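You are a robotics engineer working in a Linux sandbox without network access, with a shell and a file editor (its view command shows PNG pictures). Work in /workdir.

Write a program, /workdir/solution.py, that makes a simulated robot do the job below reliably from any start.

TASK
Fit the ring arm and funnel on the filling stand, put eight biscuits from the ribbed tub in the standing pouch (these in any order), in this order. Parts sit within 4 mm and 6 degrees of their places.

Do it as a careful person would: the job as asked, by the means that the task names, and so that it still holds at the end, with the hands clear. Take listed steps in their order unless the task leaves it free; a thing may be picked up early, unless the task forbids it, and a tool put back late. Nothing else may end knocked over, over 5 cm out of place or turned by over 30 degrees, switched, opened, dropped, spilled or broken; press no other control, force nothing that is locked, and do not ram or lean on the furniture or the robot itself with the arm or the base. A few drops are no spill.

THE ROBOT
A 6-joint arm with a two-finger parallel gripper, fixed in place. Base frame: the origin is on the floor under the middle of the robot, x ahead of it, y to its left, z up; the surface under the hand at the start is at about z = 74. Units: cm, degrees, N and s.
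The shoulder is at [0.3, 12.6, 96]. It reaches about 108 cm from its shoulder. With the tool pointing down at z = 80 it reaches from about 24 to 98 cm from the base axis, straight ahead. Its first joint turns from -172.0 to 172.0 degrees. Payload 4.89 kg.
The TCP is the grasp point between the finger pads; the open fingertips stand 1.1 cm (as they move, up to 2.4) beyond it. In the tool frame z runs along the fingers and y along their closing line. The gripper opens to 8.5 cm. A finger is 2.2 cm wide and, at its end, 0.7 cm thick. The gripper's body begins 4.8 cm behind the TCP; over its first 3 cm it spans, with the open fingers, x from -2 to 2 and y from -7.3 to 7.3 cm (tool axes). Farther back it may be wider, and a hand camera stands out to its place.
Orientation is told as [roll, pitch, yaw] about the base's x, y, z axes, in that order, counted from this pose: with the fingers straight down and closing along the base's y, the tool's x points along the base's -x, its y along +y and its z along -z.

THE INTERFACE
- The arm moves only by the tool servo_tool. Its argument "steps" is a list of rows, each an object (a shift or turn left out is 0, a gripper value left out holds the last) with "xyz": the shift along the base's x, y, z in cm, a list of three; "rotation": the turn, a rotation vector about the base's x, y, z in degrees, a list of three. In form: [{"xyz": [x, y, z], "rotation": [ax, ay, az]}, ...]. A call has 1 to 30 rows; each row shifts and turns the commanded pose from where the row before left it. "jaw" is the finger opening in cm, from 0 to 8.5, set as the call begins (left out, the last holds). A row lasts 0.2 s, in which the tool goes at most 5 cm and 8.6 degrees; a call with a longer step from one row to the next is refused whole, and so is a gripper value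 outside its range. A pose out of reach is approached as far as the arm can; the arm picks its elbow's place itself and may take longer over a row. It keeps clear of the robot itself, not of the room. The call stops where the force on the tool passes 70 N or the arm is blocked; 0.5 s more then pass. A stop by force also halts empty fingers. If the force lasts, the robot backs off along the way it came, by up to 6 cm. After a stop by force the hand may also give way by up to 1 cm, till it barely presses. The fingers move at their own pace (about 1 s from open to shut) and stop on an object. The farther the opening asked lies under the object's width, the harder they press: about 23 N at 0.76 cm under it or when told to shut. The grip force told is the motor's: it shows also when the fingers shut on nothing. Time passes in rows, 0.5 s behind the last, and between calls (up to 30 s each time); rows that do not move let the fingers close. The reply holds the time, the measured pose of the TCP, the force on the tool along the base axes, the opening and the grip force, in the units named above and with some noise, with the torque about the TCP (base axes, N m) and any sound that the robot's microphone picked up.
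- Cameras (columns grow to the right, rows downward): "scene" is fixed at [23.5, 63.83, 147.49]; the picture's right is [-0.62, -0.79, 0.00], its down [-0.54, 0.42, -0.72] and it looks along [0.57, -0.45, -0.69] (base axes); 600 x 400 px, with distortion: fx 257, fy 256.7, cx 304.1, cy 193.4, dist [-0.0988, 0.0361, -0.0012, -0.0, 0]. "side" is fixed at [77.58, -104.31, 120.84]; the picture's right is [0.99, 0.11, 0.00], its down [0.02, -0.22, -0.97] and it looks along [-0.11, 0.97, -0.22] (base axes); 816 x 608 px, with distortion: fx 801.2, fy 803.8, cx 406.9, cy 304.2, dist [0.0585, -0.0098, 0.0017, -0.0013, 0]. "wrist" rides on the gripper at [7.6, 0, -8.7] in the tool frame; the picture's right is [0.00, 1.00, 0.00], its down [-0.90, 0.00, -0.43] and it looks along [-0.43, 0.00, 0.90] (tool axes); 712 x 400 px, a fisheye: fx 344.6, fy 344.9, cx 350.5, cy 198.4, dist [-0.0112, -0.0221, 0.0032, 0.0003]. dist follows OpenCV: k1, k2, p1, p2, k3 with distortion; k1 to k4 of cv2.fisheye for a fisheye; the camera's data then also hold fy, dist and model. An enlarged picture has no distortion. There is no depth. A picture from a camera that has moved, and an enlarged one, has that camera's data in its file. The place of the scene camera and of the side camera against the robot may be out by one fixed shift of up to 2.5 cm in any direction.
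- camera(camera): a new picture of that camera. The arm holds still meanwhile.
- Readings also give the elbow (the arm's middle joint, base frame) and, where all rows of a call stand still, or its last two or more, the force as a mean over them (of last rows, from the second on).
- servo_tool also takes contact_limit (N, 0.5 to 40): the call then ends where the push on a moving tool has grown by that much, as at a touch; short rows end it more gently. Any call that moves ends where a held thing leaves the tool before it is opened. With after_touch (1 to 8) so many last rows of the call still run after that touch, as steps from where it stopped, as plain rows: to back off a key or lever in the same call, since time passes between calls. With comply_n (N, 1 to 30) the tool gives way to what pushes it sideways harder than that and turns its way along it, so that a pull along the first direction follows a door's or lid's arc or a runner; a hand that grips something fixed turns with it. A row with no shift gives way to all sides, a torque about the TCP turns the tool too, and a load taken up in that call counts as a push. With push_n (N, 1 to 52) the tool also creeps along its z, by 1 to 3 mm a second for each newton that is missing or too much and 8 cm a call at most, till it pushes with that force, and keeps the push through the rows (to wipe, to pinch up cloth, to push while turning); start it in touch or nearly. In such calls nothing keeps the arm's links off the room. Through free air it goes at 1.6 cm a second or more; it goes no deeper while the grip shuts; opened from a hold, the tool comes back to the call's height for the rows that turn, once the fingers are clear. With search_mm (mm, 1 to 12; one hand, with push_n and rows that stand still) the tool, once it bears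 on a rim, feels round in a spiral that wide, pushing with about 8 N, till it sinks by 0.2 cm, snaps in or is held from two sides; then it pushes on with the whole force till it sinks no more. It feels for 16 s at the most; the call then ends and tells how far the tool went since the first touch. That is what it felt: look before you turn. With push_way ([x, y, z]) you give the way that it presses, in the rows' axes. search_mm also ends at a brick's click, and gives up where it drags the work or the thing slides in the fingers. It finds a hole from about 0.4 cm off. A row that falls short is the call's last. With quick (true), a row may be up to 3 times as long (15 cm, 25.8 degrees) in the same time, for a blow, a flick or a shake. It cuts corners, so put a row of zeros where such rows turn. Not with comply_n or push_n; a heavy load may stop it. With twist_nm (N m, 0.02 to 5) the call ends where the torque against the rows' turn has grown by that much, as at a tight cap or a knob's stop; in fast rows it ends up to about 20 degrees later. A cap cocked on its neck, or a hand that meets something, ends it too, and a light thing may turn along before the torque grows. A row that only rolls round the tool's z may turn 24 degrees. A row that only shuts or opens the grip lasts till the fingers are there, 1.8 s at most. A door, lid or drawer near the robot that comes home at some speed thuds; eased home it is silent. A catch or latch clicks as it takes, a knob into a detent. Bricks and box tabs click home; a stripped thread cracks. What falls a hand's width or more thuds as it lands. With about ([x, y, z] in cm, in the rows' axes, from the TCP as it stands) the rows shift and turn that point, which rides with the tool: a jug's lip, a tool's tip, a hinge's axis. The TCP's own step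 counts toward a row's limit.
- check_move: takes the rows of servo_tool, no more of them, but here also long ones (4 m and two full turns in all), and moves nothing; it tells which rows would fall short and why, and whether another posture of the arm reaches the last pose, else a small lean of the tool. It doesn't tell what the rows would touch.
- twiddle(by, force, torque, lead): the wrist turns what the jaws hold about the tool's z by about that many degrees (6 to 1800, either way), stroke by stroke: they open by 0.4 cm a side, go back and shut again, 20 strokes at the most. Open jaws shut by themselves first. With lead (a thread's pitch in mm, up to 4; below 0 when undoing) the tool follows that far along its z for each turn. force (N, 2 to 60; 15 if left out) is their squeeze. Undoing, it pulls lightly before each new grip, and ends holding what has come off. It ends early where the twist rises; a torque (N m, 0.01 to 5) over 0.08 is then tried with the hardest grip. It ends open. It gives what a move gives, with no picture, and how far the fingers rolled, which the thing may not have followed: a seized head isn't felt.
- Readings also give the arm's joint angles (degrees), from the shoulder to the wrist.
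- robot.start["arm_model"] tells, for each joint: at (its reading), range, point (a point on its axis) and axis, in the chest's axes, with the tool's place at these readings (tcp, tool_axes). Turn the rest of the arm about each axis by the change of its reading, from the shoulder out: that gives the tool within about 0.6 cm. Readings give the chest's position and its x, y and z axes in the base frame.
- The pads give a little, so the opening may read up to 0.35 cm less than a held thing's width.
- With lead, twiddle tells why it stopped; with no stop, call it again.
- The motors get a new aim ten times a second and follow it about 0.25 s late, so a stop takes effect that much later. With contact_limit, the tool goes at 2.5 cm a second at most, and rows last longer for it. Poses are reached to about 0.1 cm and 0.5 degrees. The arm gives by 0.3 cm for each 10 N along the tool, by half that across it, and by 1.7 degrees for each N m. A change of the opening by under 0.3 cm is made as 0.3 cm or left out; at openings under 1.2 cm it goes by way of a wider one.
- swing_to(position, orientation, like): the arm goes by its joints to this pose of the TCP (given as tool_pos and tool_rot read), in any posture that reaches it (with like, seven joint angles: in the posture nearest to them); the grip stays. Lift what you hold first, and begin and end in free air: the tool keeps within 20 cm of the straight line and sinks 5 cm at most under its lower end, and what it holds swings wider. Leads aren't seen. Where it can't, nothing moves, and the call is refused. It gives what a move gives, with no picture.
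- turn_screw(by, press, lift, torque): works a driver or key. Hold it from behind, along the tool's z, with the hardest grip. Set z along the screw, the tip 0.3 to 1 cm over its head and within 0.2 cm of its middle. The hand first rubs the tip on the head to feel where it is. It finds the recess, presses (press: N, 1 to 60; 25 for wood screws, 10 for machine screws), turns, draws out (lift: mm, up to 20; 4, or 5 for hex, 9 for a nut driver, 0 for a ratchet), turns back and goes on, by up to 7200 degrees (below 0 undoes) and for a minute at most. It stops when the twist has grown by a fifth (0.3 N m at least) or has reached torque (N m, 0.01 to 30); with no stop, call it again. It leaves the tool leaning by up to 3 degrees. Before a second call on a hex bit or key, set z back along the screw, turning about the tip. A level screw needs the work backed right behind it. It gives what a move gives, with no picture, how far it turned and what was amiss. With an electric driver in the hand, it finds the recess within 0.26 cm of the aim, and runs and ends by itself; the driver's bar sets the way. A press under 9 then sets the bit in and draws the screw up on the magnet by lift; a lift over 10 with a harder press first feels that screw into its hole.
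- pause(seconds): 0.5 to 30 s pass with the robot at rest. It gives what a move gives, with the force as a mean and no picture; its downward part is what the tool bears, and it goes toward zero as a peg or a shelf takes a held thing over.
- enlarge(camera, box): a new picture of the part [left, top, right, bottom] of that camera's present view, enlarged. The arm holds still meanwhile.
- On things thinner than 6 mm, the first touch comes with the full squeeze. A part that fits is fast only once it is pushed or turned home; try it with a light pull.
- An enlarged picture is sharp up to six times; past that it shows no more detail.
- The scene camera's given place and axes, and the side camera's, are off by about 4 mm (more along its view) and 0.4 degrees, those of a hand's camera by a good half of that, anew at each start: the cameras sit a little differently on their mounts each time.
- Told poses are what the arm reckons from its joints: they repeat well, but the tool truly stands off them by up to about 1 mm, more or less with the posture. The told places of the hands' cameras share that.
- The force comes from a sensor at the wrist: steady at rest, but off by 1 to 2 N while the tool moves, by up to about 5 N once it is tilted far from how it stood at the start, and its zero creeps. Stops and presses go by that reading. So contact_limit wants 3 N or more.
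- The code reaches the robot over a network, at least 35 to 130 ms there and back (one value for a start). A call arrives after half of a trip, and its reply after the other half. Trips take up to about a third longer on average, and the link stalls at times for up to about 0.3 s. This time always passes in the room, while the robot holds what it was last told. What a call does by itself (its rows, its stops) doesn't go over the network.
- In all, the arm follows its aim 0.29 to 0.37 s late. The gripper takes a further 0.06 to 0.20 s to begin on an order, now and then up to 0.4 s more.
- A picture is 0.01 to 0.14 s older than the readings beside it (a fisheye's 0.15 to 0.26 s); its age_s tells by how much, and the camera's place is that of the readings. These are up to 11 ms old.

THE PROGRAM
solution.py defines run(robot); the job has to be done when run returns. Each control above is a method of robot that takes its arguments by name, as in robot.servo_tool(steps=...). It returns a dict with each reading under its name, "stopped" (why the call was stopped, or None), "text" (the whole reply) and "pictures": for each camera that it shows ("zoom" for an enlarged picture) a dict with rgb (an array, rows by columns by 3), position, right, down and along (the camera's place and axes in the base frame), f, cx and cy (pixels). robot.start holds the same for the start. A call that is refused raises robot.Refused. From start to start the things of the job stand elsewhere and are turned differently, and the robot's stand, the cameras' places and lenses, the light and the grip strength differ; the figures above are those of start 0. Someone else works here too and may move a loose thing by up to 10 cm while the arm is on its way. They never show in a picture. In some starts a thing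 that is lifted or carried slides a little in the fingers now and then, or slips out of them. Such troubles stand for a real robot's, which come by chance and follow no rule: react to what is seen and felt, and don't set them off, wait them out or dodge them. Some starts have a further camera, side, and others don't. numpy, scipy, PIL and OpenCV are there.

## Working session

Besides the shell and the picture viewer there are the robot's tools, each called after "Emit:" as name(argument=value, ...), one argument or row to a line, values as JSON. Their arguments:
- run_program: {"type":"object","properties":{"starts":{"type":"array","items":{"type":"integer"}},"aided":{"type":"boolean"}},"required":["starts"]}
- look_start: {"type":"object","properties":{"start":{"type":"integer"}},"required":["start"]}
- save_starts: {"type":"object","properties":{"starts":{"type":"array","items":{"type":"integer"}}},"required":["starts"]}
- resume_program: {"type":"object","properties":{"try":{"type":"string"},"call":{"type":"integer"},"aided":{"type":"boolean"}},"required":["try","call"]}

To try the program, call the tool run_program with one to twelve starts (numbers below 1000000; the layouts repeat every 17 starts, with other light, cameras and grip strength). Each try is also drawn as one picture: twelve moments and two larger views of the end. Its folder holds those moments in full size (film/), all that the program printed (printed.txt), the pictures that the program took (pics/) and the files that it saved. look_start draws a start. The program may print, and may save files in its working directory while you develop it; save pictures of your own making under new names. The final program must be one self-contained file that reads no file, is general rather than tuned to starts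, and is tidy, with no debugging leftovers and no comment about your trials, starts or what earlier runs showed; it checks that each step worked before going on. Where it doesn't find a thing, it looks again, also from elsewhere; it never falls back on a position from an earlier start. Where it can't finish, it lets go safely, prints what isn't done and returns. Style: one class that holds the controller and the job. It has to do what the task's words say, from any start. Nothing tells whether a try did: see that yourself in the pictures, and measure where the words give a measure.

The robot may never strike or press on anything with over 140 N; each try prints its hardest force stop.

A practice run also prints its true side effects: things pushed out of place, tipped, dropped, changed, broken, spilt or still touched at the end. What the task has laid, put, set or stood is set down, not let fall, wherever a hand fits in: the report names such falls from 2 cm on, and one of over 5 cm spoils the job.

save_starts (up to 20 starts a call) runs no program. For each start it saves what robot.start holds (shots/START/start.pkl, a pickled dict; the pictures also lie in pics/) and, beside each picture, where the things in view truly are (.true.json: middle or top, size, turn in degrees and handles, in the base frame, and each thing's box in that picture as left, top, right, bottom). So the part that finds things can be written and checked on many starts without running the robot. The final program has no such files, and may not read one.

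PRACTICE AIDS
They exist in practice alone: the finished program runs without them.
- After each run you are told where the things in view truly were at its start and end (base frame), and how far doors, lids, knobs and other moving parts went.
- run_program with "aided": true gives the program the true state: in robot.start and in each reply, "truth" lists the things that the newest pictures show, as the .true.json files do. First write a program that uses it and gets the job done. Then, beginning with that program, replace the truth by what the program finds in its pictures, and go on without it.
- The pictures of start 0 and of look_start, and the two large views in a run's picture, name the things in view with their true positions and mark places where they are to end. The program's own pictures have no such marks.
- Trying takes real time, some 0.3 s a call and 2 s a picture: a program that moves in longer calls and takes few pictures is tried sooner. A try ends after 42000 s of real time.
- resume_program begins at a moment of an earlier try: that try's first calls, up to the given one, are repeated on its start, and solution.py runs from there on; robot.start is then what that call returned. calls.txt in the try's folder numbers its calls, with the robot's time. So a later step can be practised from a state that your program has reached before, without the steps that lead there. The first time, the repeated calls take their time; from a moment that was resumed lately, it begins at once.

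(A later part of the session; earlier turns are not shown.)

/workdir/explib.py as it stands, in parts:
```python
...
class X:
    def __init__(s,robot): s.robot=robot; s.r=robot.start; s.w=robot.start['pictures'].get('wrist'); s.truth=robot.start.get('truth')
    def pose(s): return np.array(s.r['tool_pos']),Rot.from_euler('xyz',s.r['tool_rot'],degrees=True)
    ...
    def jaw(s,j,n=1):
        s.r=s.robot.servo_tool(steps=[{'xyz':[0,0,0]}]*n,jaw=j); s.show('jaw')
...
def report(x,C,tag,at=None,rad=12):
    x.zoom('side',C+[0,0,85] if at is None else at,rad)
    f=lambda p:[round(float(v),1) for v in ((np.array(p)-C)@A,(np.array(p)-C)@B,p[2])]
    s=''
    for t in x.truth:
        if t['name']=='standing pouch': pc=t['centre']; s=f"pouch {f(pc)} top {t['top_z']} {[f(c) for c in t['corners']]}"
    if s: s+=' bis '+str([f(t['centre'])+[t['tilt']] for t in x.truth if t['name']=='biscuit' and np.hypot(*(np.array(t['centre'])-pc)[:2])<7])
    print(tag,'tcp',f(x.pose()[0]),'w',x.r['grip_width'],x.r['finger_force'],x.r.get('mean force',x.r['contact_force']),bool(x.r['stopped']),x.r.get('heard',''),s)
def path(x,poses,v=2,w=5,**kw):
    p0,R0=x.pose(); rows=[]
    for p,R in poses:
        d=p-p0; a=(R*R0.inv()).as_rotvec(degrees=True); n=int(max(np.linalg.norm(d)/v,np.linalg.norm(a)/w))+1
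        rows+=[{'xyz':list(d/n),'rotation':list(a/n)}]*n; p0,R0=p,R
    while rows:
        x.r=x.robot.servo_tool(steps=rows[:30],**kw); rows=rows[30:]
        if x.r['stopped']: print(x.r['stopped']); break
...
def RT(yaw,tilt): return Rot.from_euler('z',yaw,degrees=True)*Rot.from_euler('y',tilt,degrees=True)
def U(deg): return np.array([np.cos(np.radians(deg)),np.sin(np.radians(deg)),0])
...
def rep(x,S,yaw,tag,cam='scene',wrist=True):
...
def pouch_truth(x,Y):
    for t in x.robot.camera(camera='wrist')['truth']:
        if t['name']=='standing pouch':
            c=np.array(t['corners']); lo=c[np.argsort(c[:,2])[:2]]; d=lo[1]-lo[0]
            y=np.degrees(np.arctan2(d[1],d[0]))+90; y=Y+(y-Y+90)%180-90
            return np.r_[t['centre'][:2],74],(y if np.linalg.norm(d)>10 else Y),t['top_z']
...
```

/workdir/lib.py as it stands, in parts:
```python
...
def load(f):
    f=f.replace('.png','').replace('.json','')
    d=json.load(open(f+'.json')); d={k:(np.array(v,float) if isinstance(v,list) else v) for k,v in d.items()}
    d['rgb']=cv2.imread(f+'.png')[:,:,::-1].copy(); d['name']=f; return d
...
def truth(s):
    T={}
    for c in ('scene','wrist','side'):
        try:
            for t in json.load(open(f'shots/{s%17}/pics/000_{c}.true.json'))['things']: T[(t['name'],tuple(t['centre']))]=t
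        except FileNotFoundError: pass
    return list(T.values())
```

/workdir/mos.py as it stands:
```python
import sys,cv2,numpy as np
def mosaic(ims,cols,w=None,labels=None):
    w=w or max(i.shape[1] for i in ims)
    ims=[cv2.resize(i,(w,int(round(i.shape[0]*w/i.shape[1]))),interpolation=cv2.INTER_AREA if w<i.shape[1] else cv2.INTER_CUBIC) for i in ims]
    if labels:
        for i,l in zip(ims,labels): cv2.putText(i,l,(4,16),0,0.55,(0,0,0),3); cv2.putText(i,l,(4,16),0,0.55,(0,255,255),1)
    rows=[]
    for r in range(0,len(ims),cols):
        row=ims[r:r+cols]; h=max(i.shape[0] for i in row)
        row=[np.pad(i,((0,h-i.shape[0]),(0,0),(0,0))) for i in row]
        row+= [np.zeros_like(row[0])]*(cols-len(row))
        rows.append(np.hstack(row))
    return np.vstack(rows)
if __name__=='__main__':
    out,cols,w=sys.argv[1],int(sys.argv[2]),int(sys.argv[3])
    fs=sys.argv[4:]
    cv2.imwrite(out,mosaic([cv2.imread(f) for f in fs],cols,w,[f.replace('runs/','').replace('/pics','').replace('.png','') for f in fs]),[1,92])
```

View /workdir/v/m.jpg

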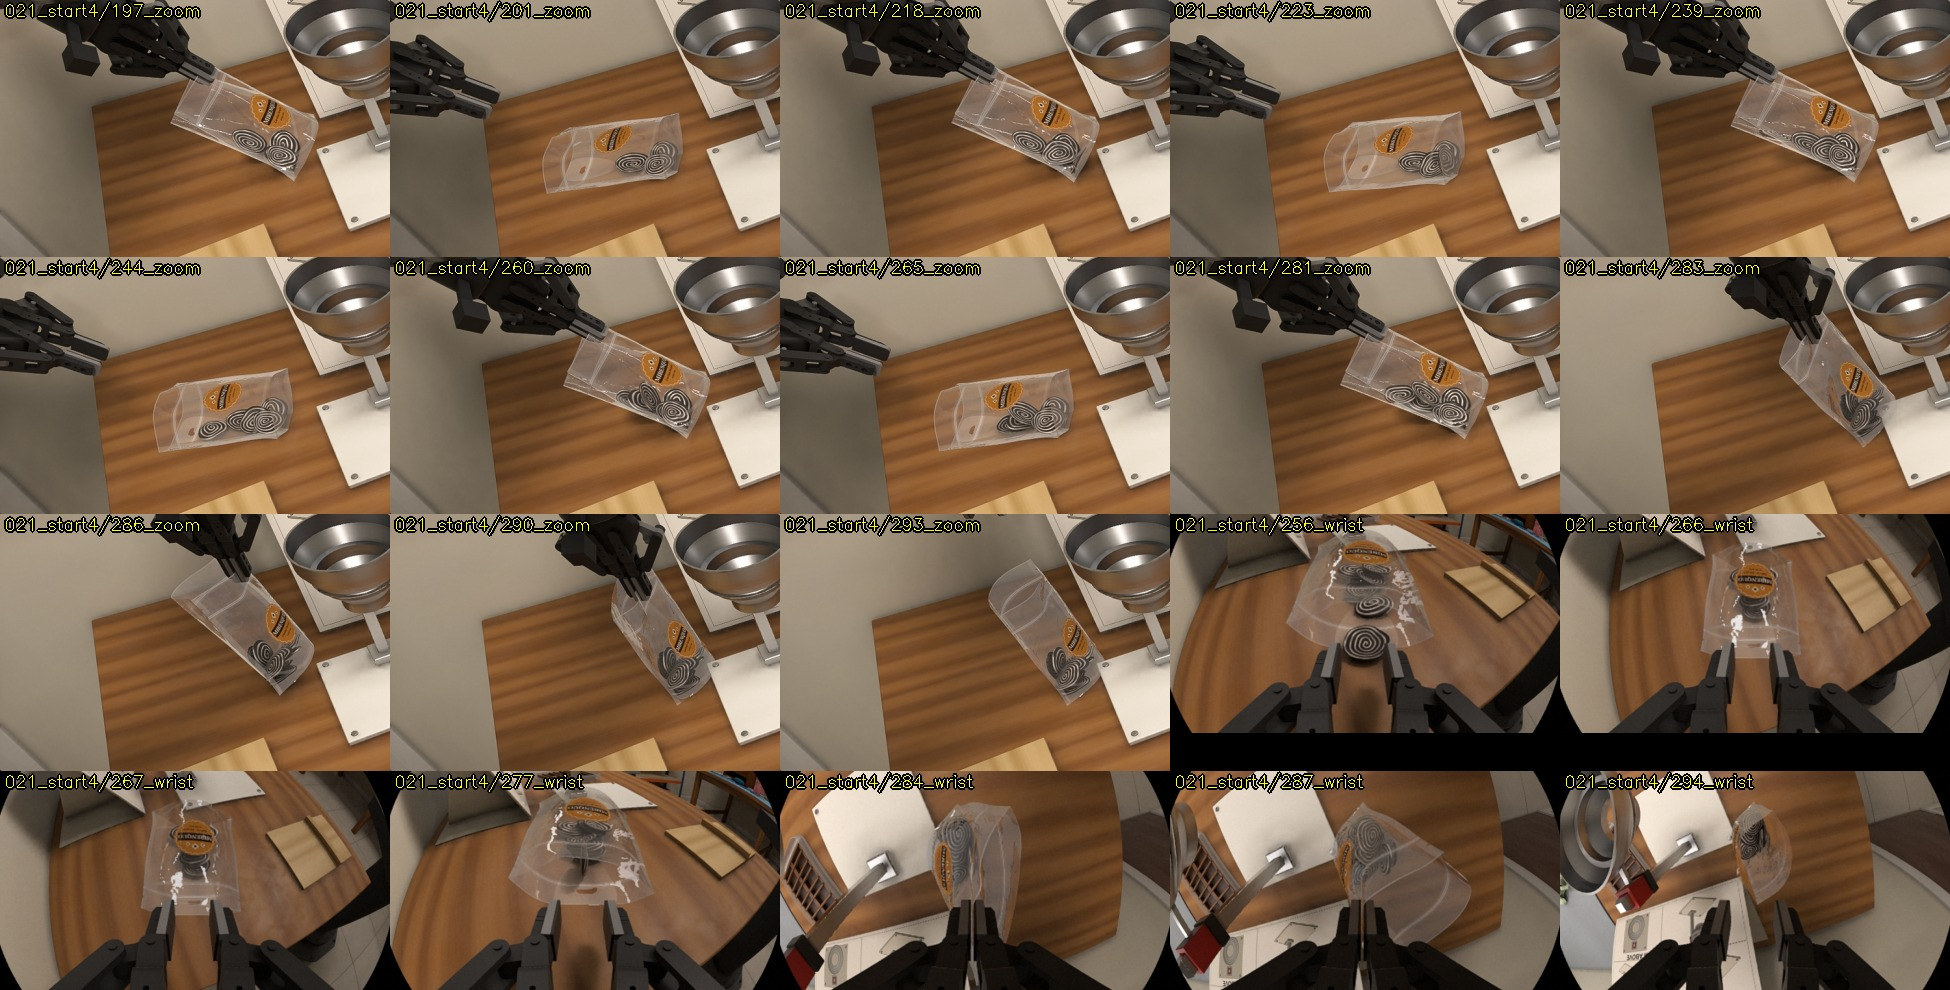

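```bash
cd /workdir; cat explib.py > solution.py; cat >> solution.py <<'E'
def run(robot):
    x=X(robot); x.cams={c:robot.camera(camera=c)['pictures'][c] for c in ('scene','side')}
    C=np.array([67.88,5.66,0]); x.show=lambda t='':None
    S=C+A*13.8+B*16.3+Z*74; Y0=Y=114; P0=P=S-U(Y)*3
    tr=lambda t,w=False:rep(x,S,Y0,t,wrist=w)
    p,T=x.pose()
    path(x,[(S+Z*19.2,T),(S+Z*17,T),(S+Z*16.4-U(Y)*1,T),(S+Z*16.2-U(Y)*3.6,T)],v=.7); tr('down')
    x.jaw(3); path(x,[(S+Z*26-U(Y)*3.6,T)]); tr('free',True)
    S,Y,top=pouch_truth(x,Y); print(S,Y); Y=114
    V=U(Y+90); R=RT(Y-90,-40)
    path(x,[(S+Z*24+V*14,RT(Y-90,-20)),(S+Z*14+V*12,R),(S+Z*10+V*6.3,R)],jaw=8.5); x.jaw(0); tr('shut',True)
    path(x,[(S+Z*12+V*6.3,R)],v=.7); tr('lift',True)
    tr=lambda tag:report(x,C,tag,at=C+Z*84+B*4,rad=14)
    R=RT(-45,-40); H=C+Z*74+B*6.3
    path(x,[(H+A*7+B*18+Z*13,R),(H+A*1+B*14+Z*12.3,R),(H+B*11.5+Z*11.8,R)],v=1.2); tr('edge')
    path(x,[(H+B*10+Z*10.8,R),(H+B*6+Z*10.8,R)],v=.7); tr('half')
    path(x,[(H+Z*10.8,R)],v=.7); tr('home'); x.jaw(8.5); tr('open')
    path(x,[(H+B*9+Z*14,R)],v=1.5); tr('free'); robot.camera(camera='wrist')
E
grep -n . runs/021_start4/calls.txt | tail -12
```

```text
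240:240 428.6 s servo_tool
241:241 428.8 s enlarge
242:242 428.9 s camera
243:243 430.4 s servo_tool
244:244 430.5 s enlarge
245:245 430.6 s camera
246:246 432.4 s servo_tool
247:247 432.4 s enlarge
248:248 433.8 s servo_tool
249:249 435.9 s servo_tool
250:250 435.9 s enlarge
251:251 436.0 s camera
```

Emit:
resume_program(
  try="021_start4",
  call=245,
  aided=true,
)

```text
start 4: the program ran to its end; ended at 461 s after 27 calls; force stops 0; side effects: none; picture: runs/022_start4/film.png
truly, at the start (base frame, cm): ring arm middle [47.7, 16.5, 76.0], turned 146.0 degrees; wide funnel middle [68.0, 34.4, 78.3], turned 128.0 degrees; biscuit middle [88.0, -8.9, 76.3], turned -31.0 degrees; standing pouch middle [67.9, 5.7, 82.0]; biscuit middle [90.2, -5.5, 76.3], turned -31.0 degrees; biscuit middle [82.5, -5.5, 76.4], turned -31.0 degrees; biscuit middle [83.9, -1.6, 76.3], turned -42.0 degrees; biscuit middle [85.2, -11.9, 76.3], turned -42.0 degrees; biscuit middle [80.2, -8.7, 76.3], turned -31.0 degrees; biscuit middle [86.8, 1.3, 76.4], turned -31.0 degrees; biscuit middle [91.7, -1.8, 76.3], turned -42.0 degrees
truly, at the end (base frame, cm): ring arm middle [69.7, 7.5, 95.2], turned -45.0 degrees; wide funnel middle [68.0, 5.6, 95.2], turned 124.0 degrees; biscuit middle [69.3, 5.5, 77.0], turned -115.0 degrees; standing pouch middle [68.4, 5.0, 82.1]; biscuit middle [68.4, 6.0, 76.2], turned -155.0 degrees; biscuit middle [66.6, 5.9, 75.1], turned -146.0 degrees; biscuit middle [67.9, 5.7, 75.6], turned -164.0 degrees; biscuit middle [70.1, 2.9, 75.4], turned -156.0 degrees; biscuit middle [71.0, 3.1, 77.0], turned -101.0 degrees; biscuit middle [70.0, 3.8, 76.2], turned -89.0 degrees; biscuit middle [65.9, 7.2, 76.2], turned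 60.0 degrees; ring rest middle [44.3, 16.9, 75.0], turned -42.0 degrees; ribbed tub middle [86.3, -5.1, 75.1], turned -32.0 degrees; leaflet middle [98.3, 16.4, 87.3], turned -46.0 degrees
truly, parts that move: light switch rocker turns from -7 (shut) to 7 (open) degrees: 7 at the start, 7 to 7 on the way, 7 at the end
hut tcp [0.1, 6.3, 9.9] w 0.15 False  pouch [-0.5, -0.6, 7.4] top 15.7 [[-1.3, 5.0, 0.2], [-2.5, -5.3, 0.2], [-0.6, -7.2, 15.5], [2.0, 5.1, 15.2]] bis [(-1.6, -2.9, 0.8, 15), (-1.2, 1.6, 0.5, 10), (-0.9, 3.0, 1.8, 136), (-0.8, -3.5, 2.1, 49), (-0.8, 0.6, 1.0, 23), (-0.7, -2.1, 1.5, 23), (-0.0, 0.4, 1.4, 22), (0.1, -0.6, 2.2, 27)]
lift tcp [-0.0, 6.3, 12.0] w 0.15 False  pouch [-0.6, -0.5, 9.3] top 17.6 [[-1.4, 5.1, 2.3], [-2.0, -5.9, 9.0], [-0.4, -7.5, 17.2], [1.3, 5.0, 17.4]] bis [(-1.7, -2.9, 2.6, 15), (-1.7, -2.8, 2.6, 15), (-1.4, 1.7, 2.5, 13), (-1.0, 0.7, 2.9, 25), (-1.0, 3.1, 3.8, 139), (-0.8, -3.4, 4.0, 51), (-0.8, -2.1, 3.4, 23), (-0.2, 0.5, 3.3, 23), (-0.0, -0.5, 4.1, 27)]
edge tcp [0.0, 17.8, 85.8] w 0.15 25.3 [1.4, -0.8, -0.1] False  pouch [0.2, 10.5, 82.7] top 91.2 [[-1.7, 16.3, 76.0], [1.2, 3.3, 90.2], [1.2, 3.3, 90.2], [1.7, 15.8, 91.0]] bis [[0.6, 10.6, 77.4, 26], [0.3, 11.7, 76.7, 20], [-1.1, 12.9, 75.9, 12], [-0.3, 11.8, 76.2, 24], [-0.6, 8.3, 75.7, 14], [0.4, 7.7, 77.2, 57], [-0.0, 9.0, 76.5, 22], [-0.7, 14.1, 77.1, 143]]
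half tcp [-0.0, 12.3, 84.8] w 0.15 25.0 [0.7, -0.7, 0.4] False  pouch [0.3, 5.2, 82.0] top 90.4 [[-2.4, 1.6, 86.2], [2.1, 0.8, 81.8], [3.8, 10.7, 89.0], [-0.1, 11.5, 79.0]] bis [[0.9, 5.0, 77.0, 24], [0.7, 5.9, 76.1, 17], [-0.7, 7.2, 75.1, 3], [0.0, 6.1, 75.6, 18], [-0.3, 2.5, 75.4, 11], [0.5, 2.1, 76.9, 51], [0.3, 3.3, 76.2, 19], [-0.4, 8.5, 76.2, 140]]
home tcp [0.0, 6.4, 84.8] w 0.15 25.6 [1.2, -0.9, 0.3] False  pouch [0.3, -0.8, 82.0] top 90.4 [[-1.7, -5.3, 86.2], [1.2, -5.9, 83.2], [3.6, 4.6, 89.1], [-0.1, 5.5, 79.1]] bis [[0.9, -1.0, 77.0, 23], [0.6, -0.1, 76.1, 17], [-0.8, 1.1, 75.2, 4], [0.0, 0.2, 75.6, 18], [-0.4, -3.5, 75.4, 11], [0.5, -3.9, 76.9, 50], [0.3, -2.7, 76.2, 19], [-0.4, 2.6, 76.2, 140]]
open tcp [-0.0, 6.4, 84.8] w 8.52 0.1 [1.03, -0.82, 0.03] False  pouch [-0.1, -0.8, 82.1] top 90.4 [[-1.0, -6.3, 89.0], [0.8, -6.3, 83.3], [1.2, 5.0, 90.1], [-0.3, 5.6, 83.2]] bis [[0.9, -1.1, 77.0, 20], [0.6, -0.1, 76.2, 14], [-0.7, 1.1, 75.1, 4], [0.0, 0.0, 75.6, 17], [-0.4, -3.5, 75.4, 8], [0.4, -4.0, 77.0, 48], [0.2, -2.8, 76.2, 16], [-0.3, 2.5, 76.2, 140]]
free tcp [-0.0, 15.3, 88.1] w 8.52 0.0 [1.2, -1.1, 0.2] False  pouch [-0.1, -0.8, 82.1] top 90.4 [[-1.0, -6.3, 89.0], [0.8, -6.3, 83.3], [1.2, 5.0, 90.1], [-0.3, 5.6, 83.2]] bis [[0.9, -1.1, 77.0, 20], [0.6, -0.1, 76.2, 14], [-0.7, 1.1, 75.1, 4], [0.0, 0.0, 75.6, 17], [-0.4, -3.5, 75.4, 8], [0.4, -4.0, 77.0, 48], [0.2, -2.8, 76.2, 16], [-0.3, 2.5, 76.2, 140]]
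```

```bash
cd /workdir; python3 mos.py v/m.jpg 5 390 runs/022_start4/pics/*zoom.png $(ls runs/022_start4/pics/*wrist.png | tail -4); cut -c1-260 runs/022_start4/printed.txt
```

```text
down tcp [-3.5, 0.0, 16.2] w 0.15 False  pouch [-0.2, -0.2, 7.5] top 15.9 [[-0.3, 5.7, 0.3], [-4.1, 0.1, 3.4], [-1.5, -6.2, 0.4], [4.7, -0.6, 15.3]] bis [(-1.4, -2.9, 0.9, 15), (-1.1, 1.8, 0.5, 9), (-0.8, 3.2, 1.8, 134), (-0.7, 0.9, 1.0, 26), (0.0, -1.8, 2.0, 
free tcp [-3.6, 0.0, 26.0] w 3.04 False  pouch [-0.9, -0.2, 7.2] top 15.5 [[-0.3, 5.7, 0.0], [-4.6, 1.2, 15.4], [-1.5, -6.2, 0.0], [3.1, -0.6, 15.5]] bis [(-1.4, -2.9, 0.7, 12), (-1.2, 1.8, 0.3, 4), (-0.9, 3.3, 1.6, 132), (-0.8, 0.8, 0.9, 21), (-0.5, -1.8, 1.5
[66.7 26.2 74. ] 108.43494882292202
shut tcp [0.1, 6.3, 9.9] w 0.15 False  pouch [-0.5, -0.6, 7.4] top 15.7 [[-1.3, 5.0, 0.2], [-2.5, -5.3, 0.2], [-0.6, -7.2, 15.5], [2.0, 5.1, 15.2]] bis [(-1.6, -2.9, 0.8, 15), (-1.2, 1.6, 0.5, 10), (-0.9, 3.0, 1.8, 136), (-0.8, -3.5, 2.1, 49), (-0.8, 0.6, 1.0,
lift tcp [-0.0, 6.3, 12.0] w 0.15 False  pouch [-0.6, -0.5, 9.3] top 17.6 [[-1.4, 5.1, 2.3], [-2.0, -5.9, 9.0], [-0.4, -7.5, 17.2], [1.3, 5.0, 17.4]] bis [(-1.7, -2.9, 2.6, 15), (-1.7, -2.8, 2.6, 15), (-1.4, 1.7, 2.5, 13), (-1.0, 0.7, 2.9, 25), (-1.0, 3.1, 3.8
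edge tcp [0.0, 17.8, 85.8] w 0.15 25.3 [1.4, -0.8, -0.1] False  pouch [0.2, 10.5, 82.7] top 91.2 [[-1.7, 16.3, 76.0], [1.2, 3.3, 90.2], [1.2, 3.3, 90.2], [1.7, 15.8, 91.0]] bis [[0.6, 10.6, 77.4, 26], [0.3, 11.7, 76.7, 20], [-1.1, 12.9, 75.9, 12], [-0.3, 11.8,
half tcp [-0.0, 12.3, 84.8] w 0.15 25.0 [0.7, -0.7, 0.4] False  pouch [0.3, 5.2, 82.0] top 90.4 [[-2.4, 1.6, 86.2], [2.1, 0.8, 81.8], [3.8, 10.7, 89.0], [-0.1, 11.5, 79.0]] bis [[0.9, 5.0, 77.0, 24], [0.7, 5.9, 76.1, 17], [-0.7, 7.2, 75.1, 3], [0.0, 6.1, 75.6,
home tcp [0.0, 6.4, 84.8] w 0.15 25.6 [1.2, -0.9, 0.3] False  pouch [0.3, -0.8, 82.0] top 90.4 [[-1.7, -5.3, 86.2], [1.2, -5.9, 83.2], [3.6, 4.6, 89.1], [-0.1, 5.5, 79.1]] bis [[0.9, -1.0, 77.0, 23], [0.6, -0.1, 76.1, 17], [-0.8, 1.1, 75.2, 4], [0.0, 0.2, 75.6
open tcp [-0.0, 6.4, 84.8] w 8.52 0.1 [1.03, -0.82, 0.03] False  pouch [-0.1, -0.8, 82.1] top 90.4 [[-1.0, -6.3, 89.0], [0.8, -6.3, 83.3], [1.2, 5.0, 90.1], [-0.3, 5.6, 83.2]] bis [[0.9, -1.1, 77.0, 20], [0.6, -0.1, 76.2, 14], [-0.7, 1.1, 75.1, 4], [0.0, 0.0, 
free tcp [-0.0, 15.3, 88.1] w 8.52 0.0 [1.2, -1.1, 0.2] False  pouch [-0.1, -0.8, 82.1] top 90.4 [[-1.0, -6.3, 89.0], [0.8, -6.3, 83.3], [1.2, 5.0, 90.1], [-0.3, 5.6, 83.2]] bis [[0.9, -1.1, 77.0, 20], [0.6, -0.1, 76.2, 14], [-0.7, 1.1, 75.1, 4], [0.0, 0.0, 75
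```

View /workdir/v/m.jpg

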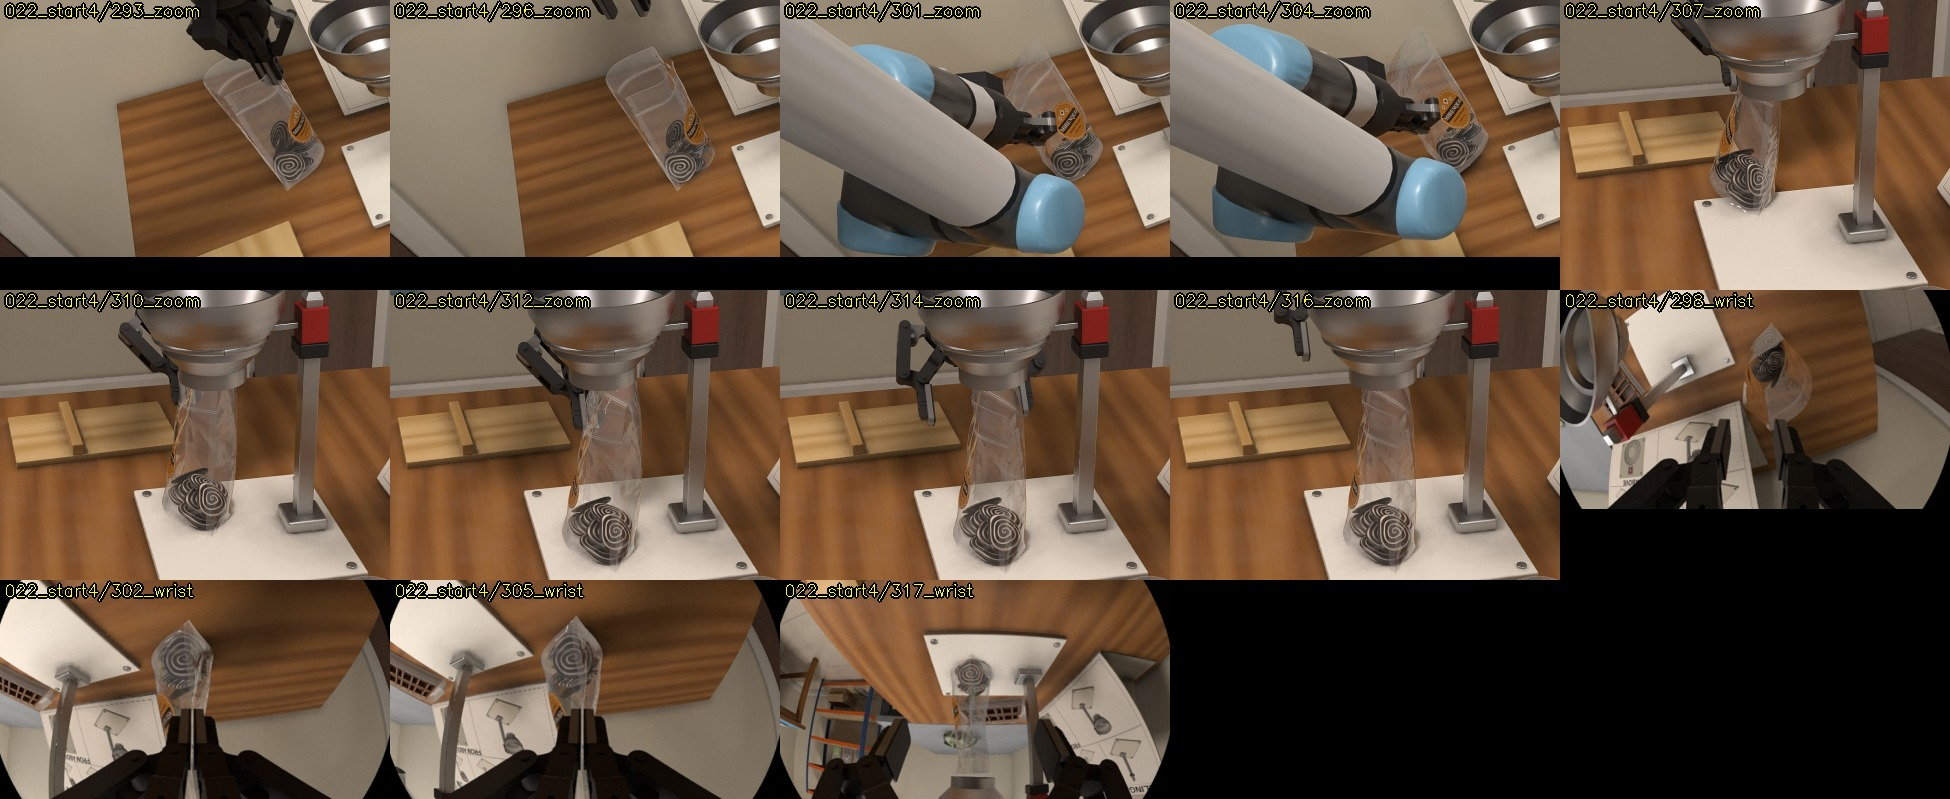

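```bash
cd /workdir; cat m3.py m4.py; tail -25 runs/003_start4/solution.py; python3 - <<'E'
import pickle,numpy as np
from lib import *
for s in range(17):
    T=truth(s); b=np.array([t['centre'] for t in T if t['name']=='biscuit']); st=pickle.load(open(f'shots/{s}/start.pkl','rb'))
    r=[t for t in T if t['name']=='ring arm'][0]
    print(s,len(b),'rad %.1f'%np.hypot(b[:,0],b[:,1]).max(),b.mean(0),sorted({t['yaw'] for t in T if t['name']=='biscuit'}),sorted({t['tilt'] for t in T if t['name']=='biscuit'}),st['tool_pos'],st['tool_rot'],st['chest position'],list(st['pictures']),r['centre'],r['tilt'], st['arm_model']['point'][0], st['pictures']['wrist']['f'])
print({k:v for k,v in st['pictures']['wrist'].items() if k!='rgb'}); print(st.keys())
E
python3 mos.py v/m.jpg 5 390 runs/003_start4/pics/*zoom.png runs/002_start4/pics/*zoom.png
```

```text
from lib import *
ims=[]
for n,c in ((45,[67.8,5.6,104.4]),(70,[67.9,5.6,95.2+3])):
    p=load('runs/004_start4/pics/%03d_zoom'%n); c=np.array(c)
    d=c-p['position']; e=np.array([d[1],-d[0],0]); e/=np.linalg.norm(e)
    gx,gy=np.meshgrid(np.arange(-9,9,.02),np.arange(-7,7,.02))
    u=proj(p,c+gx[...,None]*e-gy[...,None]*np.array([0,0,1.])).astype(np.float32)
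    im=cv2.remap(p['rgb'],u[...,0],u[...,1],cv2.INTER_LINEAR)[:,:,::-1].copy()
    for i in range(18):
        for j in range(14): cv2.circle(im,(i*50,j*50),2 if (i-9)*(j-7) else 3,(0,255,0),-1)
    ims.append(im)
cv2.imwrite('v/b.jpg',np.hstack(ims))
from lib import *
ims=[]
A=np.array([.7071,.7071,0]);B=np.array([-.7071,.7071,0])
for s in range(17):
    p=load(f'shots/{s}/pics/000_side'); c=np.array([t for t in truth(s) if t['name']=='standing pouch'][0]['centre']); c[2]=74
    gb,ga=np.meshgrid(np.arange(55,-45,-.25),np.arange(50,-30,-.25))
    u=projd(p,c+ga[...,None]*A+gb[...,None]*B).astype(np.float32)
    im=cv2.remap(p['rgb'],u[...,0],u[...,1],cv2.INTER_LINEAR)[:,:,::-1].copy()
    for i in range(20,400,40):
        for j in range(0,320,40): cv2.circle(im,(i,j),1 if (i,j)!=(220,200) else 3,(0,255,0),-1)
    ims.append(im); print(s,'robot at a,b',round(-c@A),round(-c@B),end='; ')
cv2.imwrite('v/a.jpg',mosaic(ims[:15],5,380,[str(i) for i in range(17)]))
        return r['pictures']['zoom']
    def view(s,P,yaw,dist,tilt=0,rad=None):
        # camera at dist from P, line of sight tilted by tilt from the vertical
        R=Rot.from_euler('z',yaw,degrees=True); t=np.radians(tilt)
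        c=np.array(P)+R.apply([-np.sin(t)*dist,0,np.cos(t)*dist])
        s.go(c+R.apply([7.6,0,-8.7]),(0,0,yaw))
        if rad: return s.zoom('wrist',P,rad)
def run(robot):
    x=X(robot); x.cams=robot.start['pictures']
    C=[70,7.8,74.8]; T=[74.4,12.2,98]
    for yaw in (-135,-45,45,135):
        x.view(C,yaw,42,8,14)
        x.view(T,yaw,18,30,4)
        if yaw in(45,135): x.zoom('side',x.pose()[0]+[0,0,5],12)
    x.go([55,15,110],(0,0,135))
    for yaw in (135,45,-45,-135):
        x.view([47.7,16.5,76],yaw,28,12,10)
        x.zoom('wrist',[44.1,11.1,76.5],3)
    x.go([55,15,110],(0,0,-45))
    x.go([70,-12,110],(0,0,-32))
    x.view([86.3,-5.2,76],-32,30,15,11)
    x.go([68,-20,100],(0,0,45),jaw=2.2); x.zoom('side',x.pose()[0]+[0,0,6],12); robot.camera(camera='wrist')
    x.go([68,-20,100],(0,0,-45)); x.zoom('side',x.pose()[0]+[0,0,6],12)
    x.jaw(0); x.zoom('side',x.pose()[0]+[0,0,6],12); robot.camera(camera='wrist')
    x.jaw(8.5); x.zoom('side',x.pose()[0]+[0,0,6],12)
0 8 rad 85.7 [79.1   -6.238 76.325] [-94.0, -93.0, -83.0] [100, 108] [37.37, 29.1, 114.07] [0.0, 0.0, 0.0] [-0.0, 0.01, 95.99] ['scene', 'wrist', 'side'] [45.0, 25.7, 75.9] 9 [6.0, 0.0, 0.0] 344.6
1 8 rad 93.2 [87.913 -1.062 76.325] [-38.0, -37.0, -27.0, -26.0] [100, 108] [29.22, 35.92, 116.78] [0.0, 0.0, 0.0] [0.01, -0.01, 96.0] ['scene', 'wrist', 'side'] [50.4, 25.6, 76.0] 9 [6.0, 0.0, 0.0] 344.6
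2 8 rad 79.4 [73.912 -3.562 76.325] [-41.0, -40.0, -30.0, -29.0] [100, 108] [54.82, 13.08, 113.36] [-0.3, 0.2, 0.4] [-0.0, 0.01, 96.0] ['scene', 'wrist', 'side'] [40.7, 34.3, 75.9] 11 [6.0, 0.0, 0.0] 344.6
3 8 rad 88.9 [ 83.7   -11.287  76.325] [-32.0, -21.0] [100, 108] [54.68, 12.31, 120.3] [0.0, 0.0, 0.0] [0.01, -0.01, 96.0] ['scene', 'wrist', 'side'] [46.0, 17.3, 75.8] 8 [6.0, 0.0, 0.0] 344.6
4 8 rad 91.7 [86.062 -5.325 76.325] [-42.0, -31.0] [100, 108] [51.22, -14.93, 117.16] [0.0, 0.0, 0.0] [0.01, -0.01, 96.0] ['scene', 'wrist', 'side'] [47.7, 16.5, 76.0] 7 [6.0, 0.0, 0.0] 344.6
5 8 rad 78.8 [72.175 -6.775 76.325] [-60.0, -59.0, -49.0, -48.0] [100, 108] [57.31, 7.69, 112.83] [0.0, -0.1, 0.0] [-0.01, -0.02, 96.0] ['scene', 'wrist', 'side'] [41.6, 30.8, 75.8] 8 [6.0, 0.0, 0.0] 344.6
6 8 rad 78.3 [71.725 -9.688 76.325] [-54.0, -43.0] [100, 108] [49.72, 29.22, 116.73] [0.0, -0.1, 0.0] [0.01, -0.01, 96.0] ['scene', 'wrist', 'side'] [46.1, 22.5, 76.0] 7 [6.0, 0.0, 0.0] 344.6
7 8 rad 81.4 [74.987 -3.825 76.325] [-61.0, -60.0, -50.0, -49.0] [100, 108] [39.73, 20.23, 117.79] [0.0, -0.1, 0.0] [0.0, -0.01, 95.99] ['scene', 'wrist', 'side'] [37.6, 16.6, 76.5] 0 [6.0, 0.0, 0.0] 344.6
8 8 rad 92.4 [85.888 -2.787 76.325] [-66.0, -65.0, -55.0, -54.0] [100, 108] [38.55, -20.88, 114.81] [0.0, -0.1, 0.0] [0.0, -0.0, 95.99] ['scene', 'wrist', 'side'] [59.8, 24.0, 76.1] 9 [6.0, 0.0, 0.0] 344.6
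9 8 rad 93.9 [87.462  2.275 76.325] [-57.0, -56.0, -46.0, -45.0] [100, 108] [37.44, 28.16, 119.27] [0.0, 0.1, 0.0] [-0.0, -0.02, 96.01] ['scene', 'wrist', 'side'] [48.1, 22.4, 75.9] 13 [6.0, 0.0, 0.0] 344.6
10 8 rad 89.2 [83.013 -3.525 76.325] [-55.0, -54.0, -44.0, -43.0] [100, 108] [49.14, -35.55, 111.36] [0.2, -0.1, -0.3] [0.01, -0.01, 95.99] ['scene', 'wrist', 'side'] [47.4, 27.9, 76.4] 0 [6.0, 0.0, 0.0] 344.6
11 8 rad 90.8 [83.987  4.85  76.325] [-70.0, -69.0, -59.0] [100, 108] [48.3, -0.67, 116.67] [0.0, 0.0, 0.0] [-0.01, 0.01, 95.99] ['scene', 'wrist', 'side'] [50.3, 33.8, 76.4] 0 [6.0, 0.0, 0.0] 344.6
12 8 rad 94.6 [87.987 -0.987 76.325] [-70.0, -59.0] [100, 108] [37.57, -22.96, 114.97] [0.0, 0.0, 0.0] [-0.01, -0.01, 96.0] ['scene', 'wrist', 'side'] [48.3, 25.9, 76.5] 1 [6.0, 0.0, 0.0] 344.6
13 8 rad 90.3 [83.75  -0.962 76.325] [-64.0, -53.0] [100, 108] [55.58, 28.57, 114.78] [0.0, 0.0, 0.0] [-0.0, 0.01, 96.01] ['scene', 'wrist', 'side'] [49.5, 20.6, 76.4] 0 [6.0, 0.0, 0.0] 344.6
14 8 rad 93.9 [87.3    2.213 76.325] [-70.0, -59.0] [100, 108] [58.37, 2.13, 114.4] [0.0, 0.0, 0.0] [0.02, -0.0, 96.0] ['scene', 'wrist', 'side'] [46.0, 31.2, 75.8] 7 [6.0, 0.0, 0.0] 344.6
15 8 rad 86.2 [79.412  4.025 76.325] [-66.0, -65.0, -55.0, -54.0] [100, 108] [54.37, -4.43, 112.28] [0.0, 0.0, 0.0] [0.0, -0.0, 95.99] ['scene', 'wrist', 'side'] [30.9, 31.7, 75.5] 9 [6.0, 0.0, 0.0] 344.6
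16 8 rad 84.2 [77.725 -2.15  76.325] [-64.0, -53.0] [100, 108] [55.85, 4.5, 121.62] [0.0, 0.0, 0.0] [-0.01, 0.01, 95.98] ['scene', 'wrist', 'side'] [41.3, 26.2, 76.4] 0 [6.0, 0.0, 0.0] 344.6
{'position': array([ 48.27,   4.45, 130.28]), 'right': array([0., 1., 0.]), 'down': array([ 0.903, -0.   ,  0.43 ]), 'along': array([ 0.43 ,  0.   , -0.903]), 'f': 344.6, 'cx': 350.5, 'cy': 198.4, 'fy': 344.9, 'dist': array([-0.011, -0.022,  0.003,  0.   ]), 'model': 'fisheye', 'age_s': 0.208}
dict_keys(['stopped', 'text', 'clock', 'tool_pos', 'tool_rot', 'contact_force', 'wrist_torque', 'grip_width', 'finger_force', 'joint angles', 'elbow', 'chest position', 'chest axes', 'pictures', 'arm_model'])
```

View /workdir/v/m.jpg

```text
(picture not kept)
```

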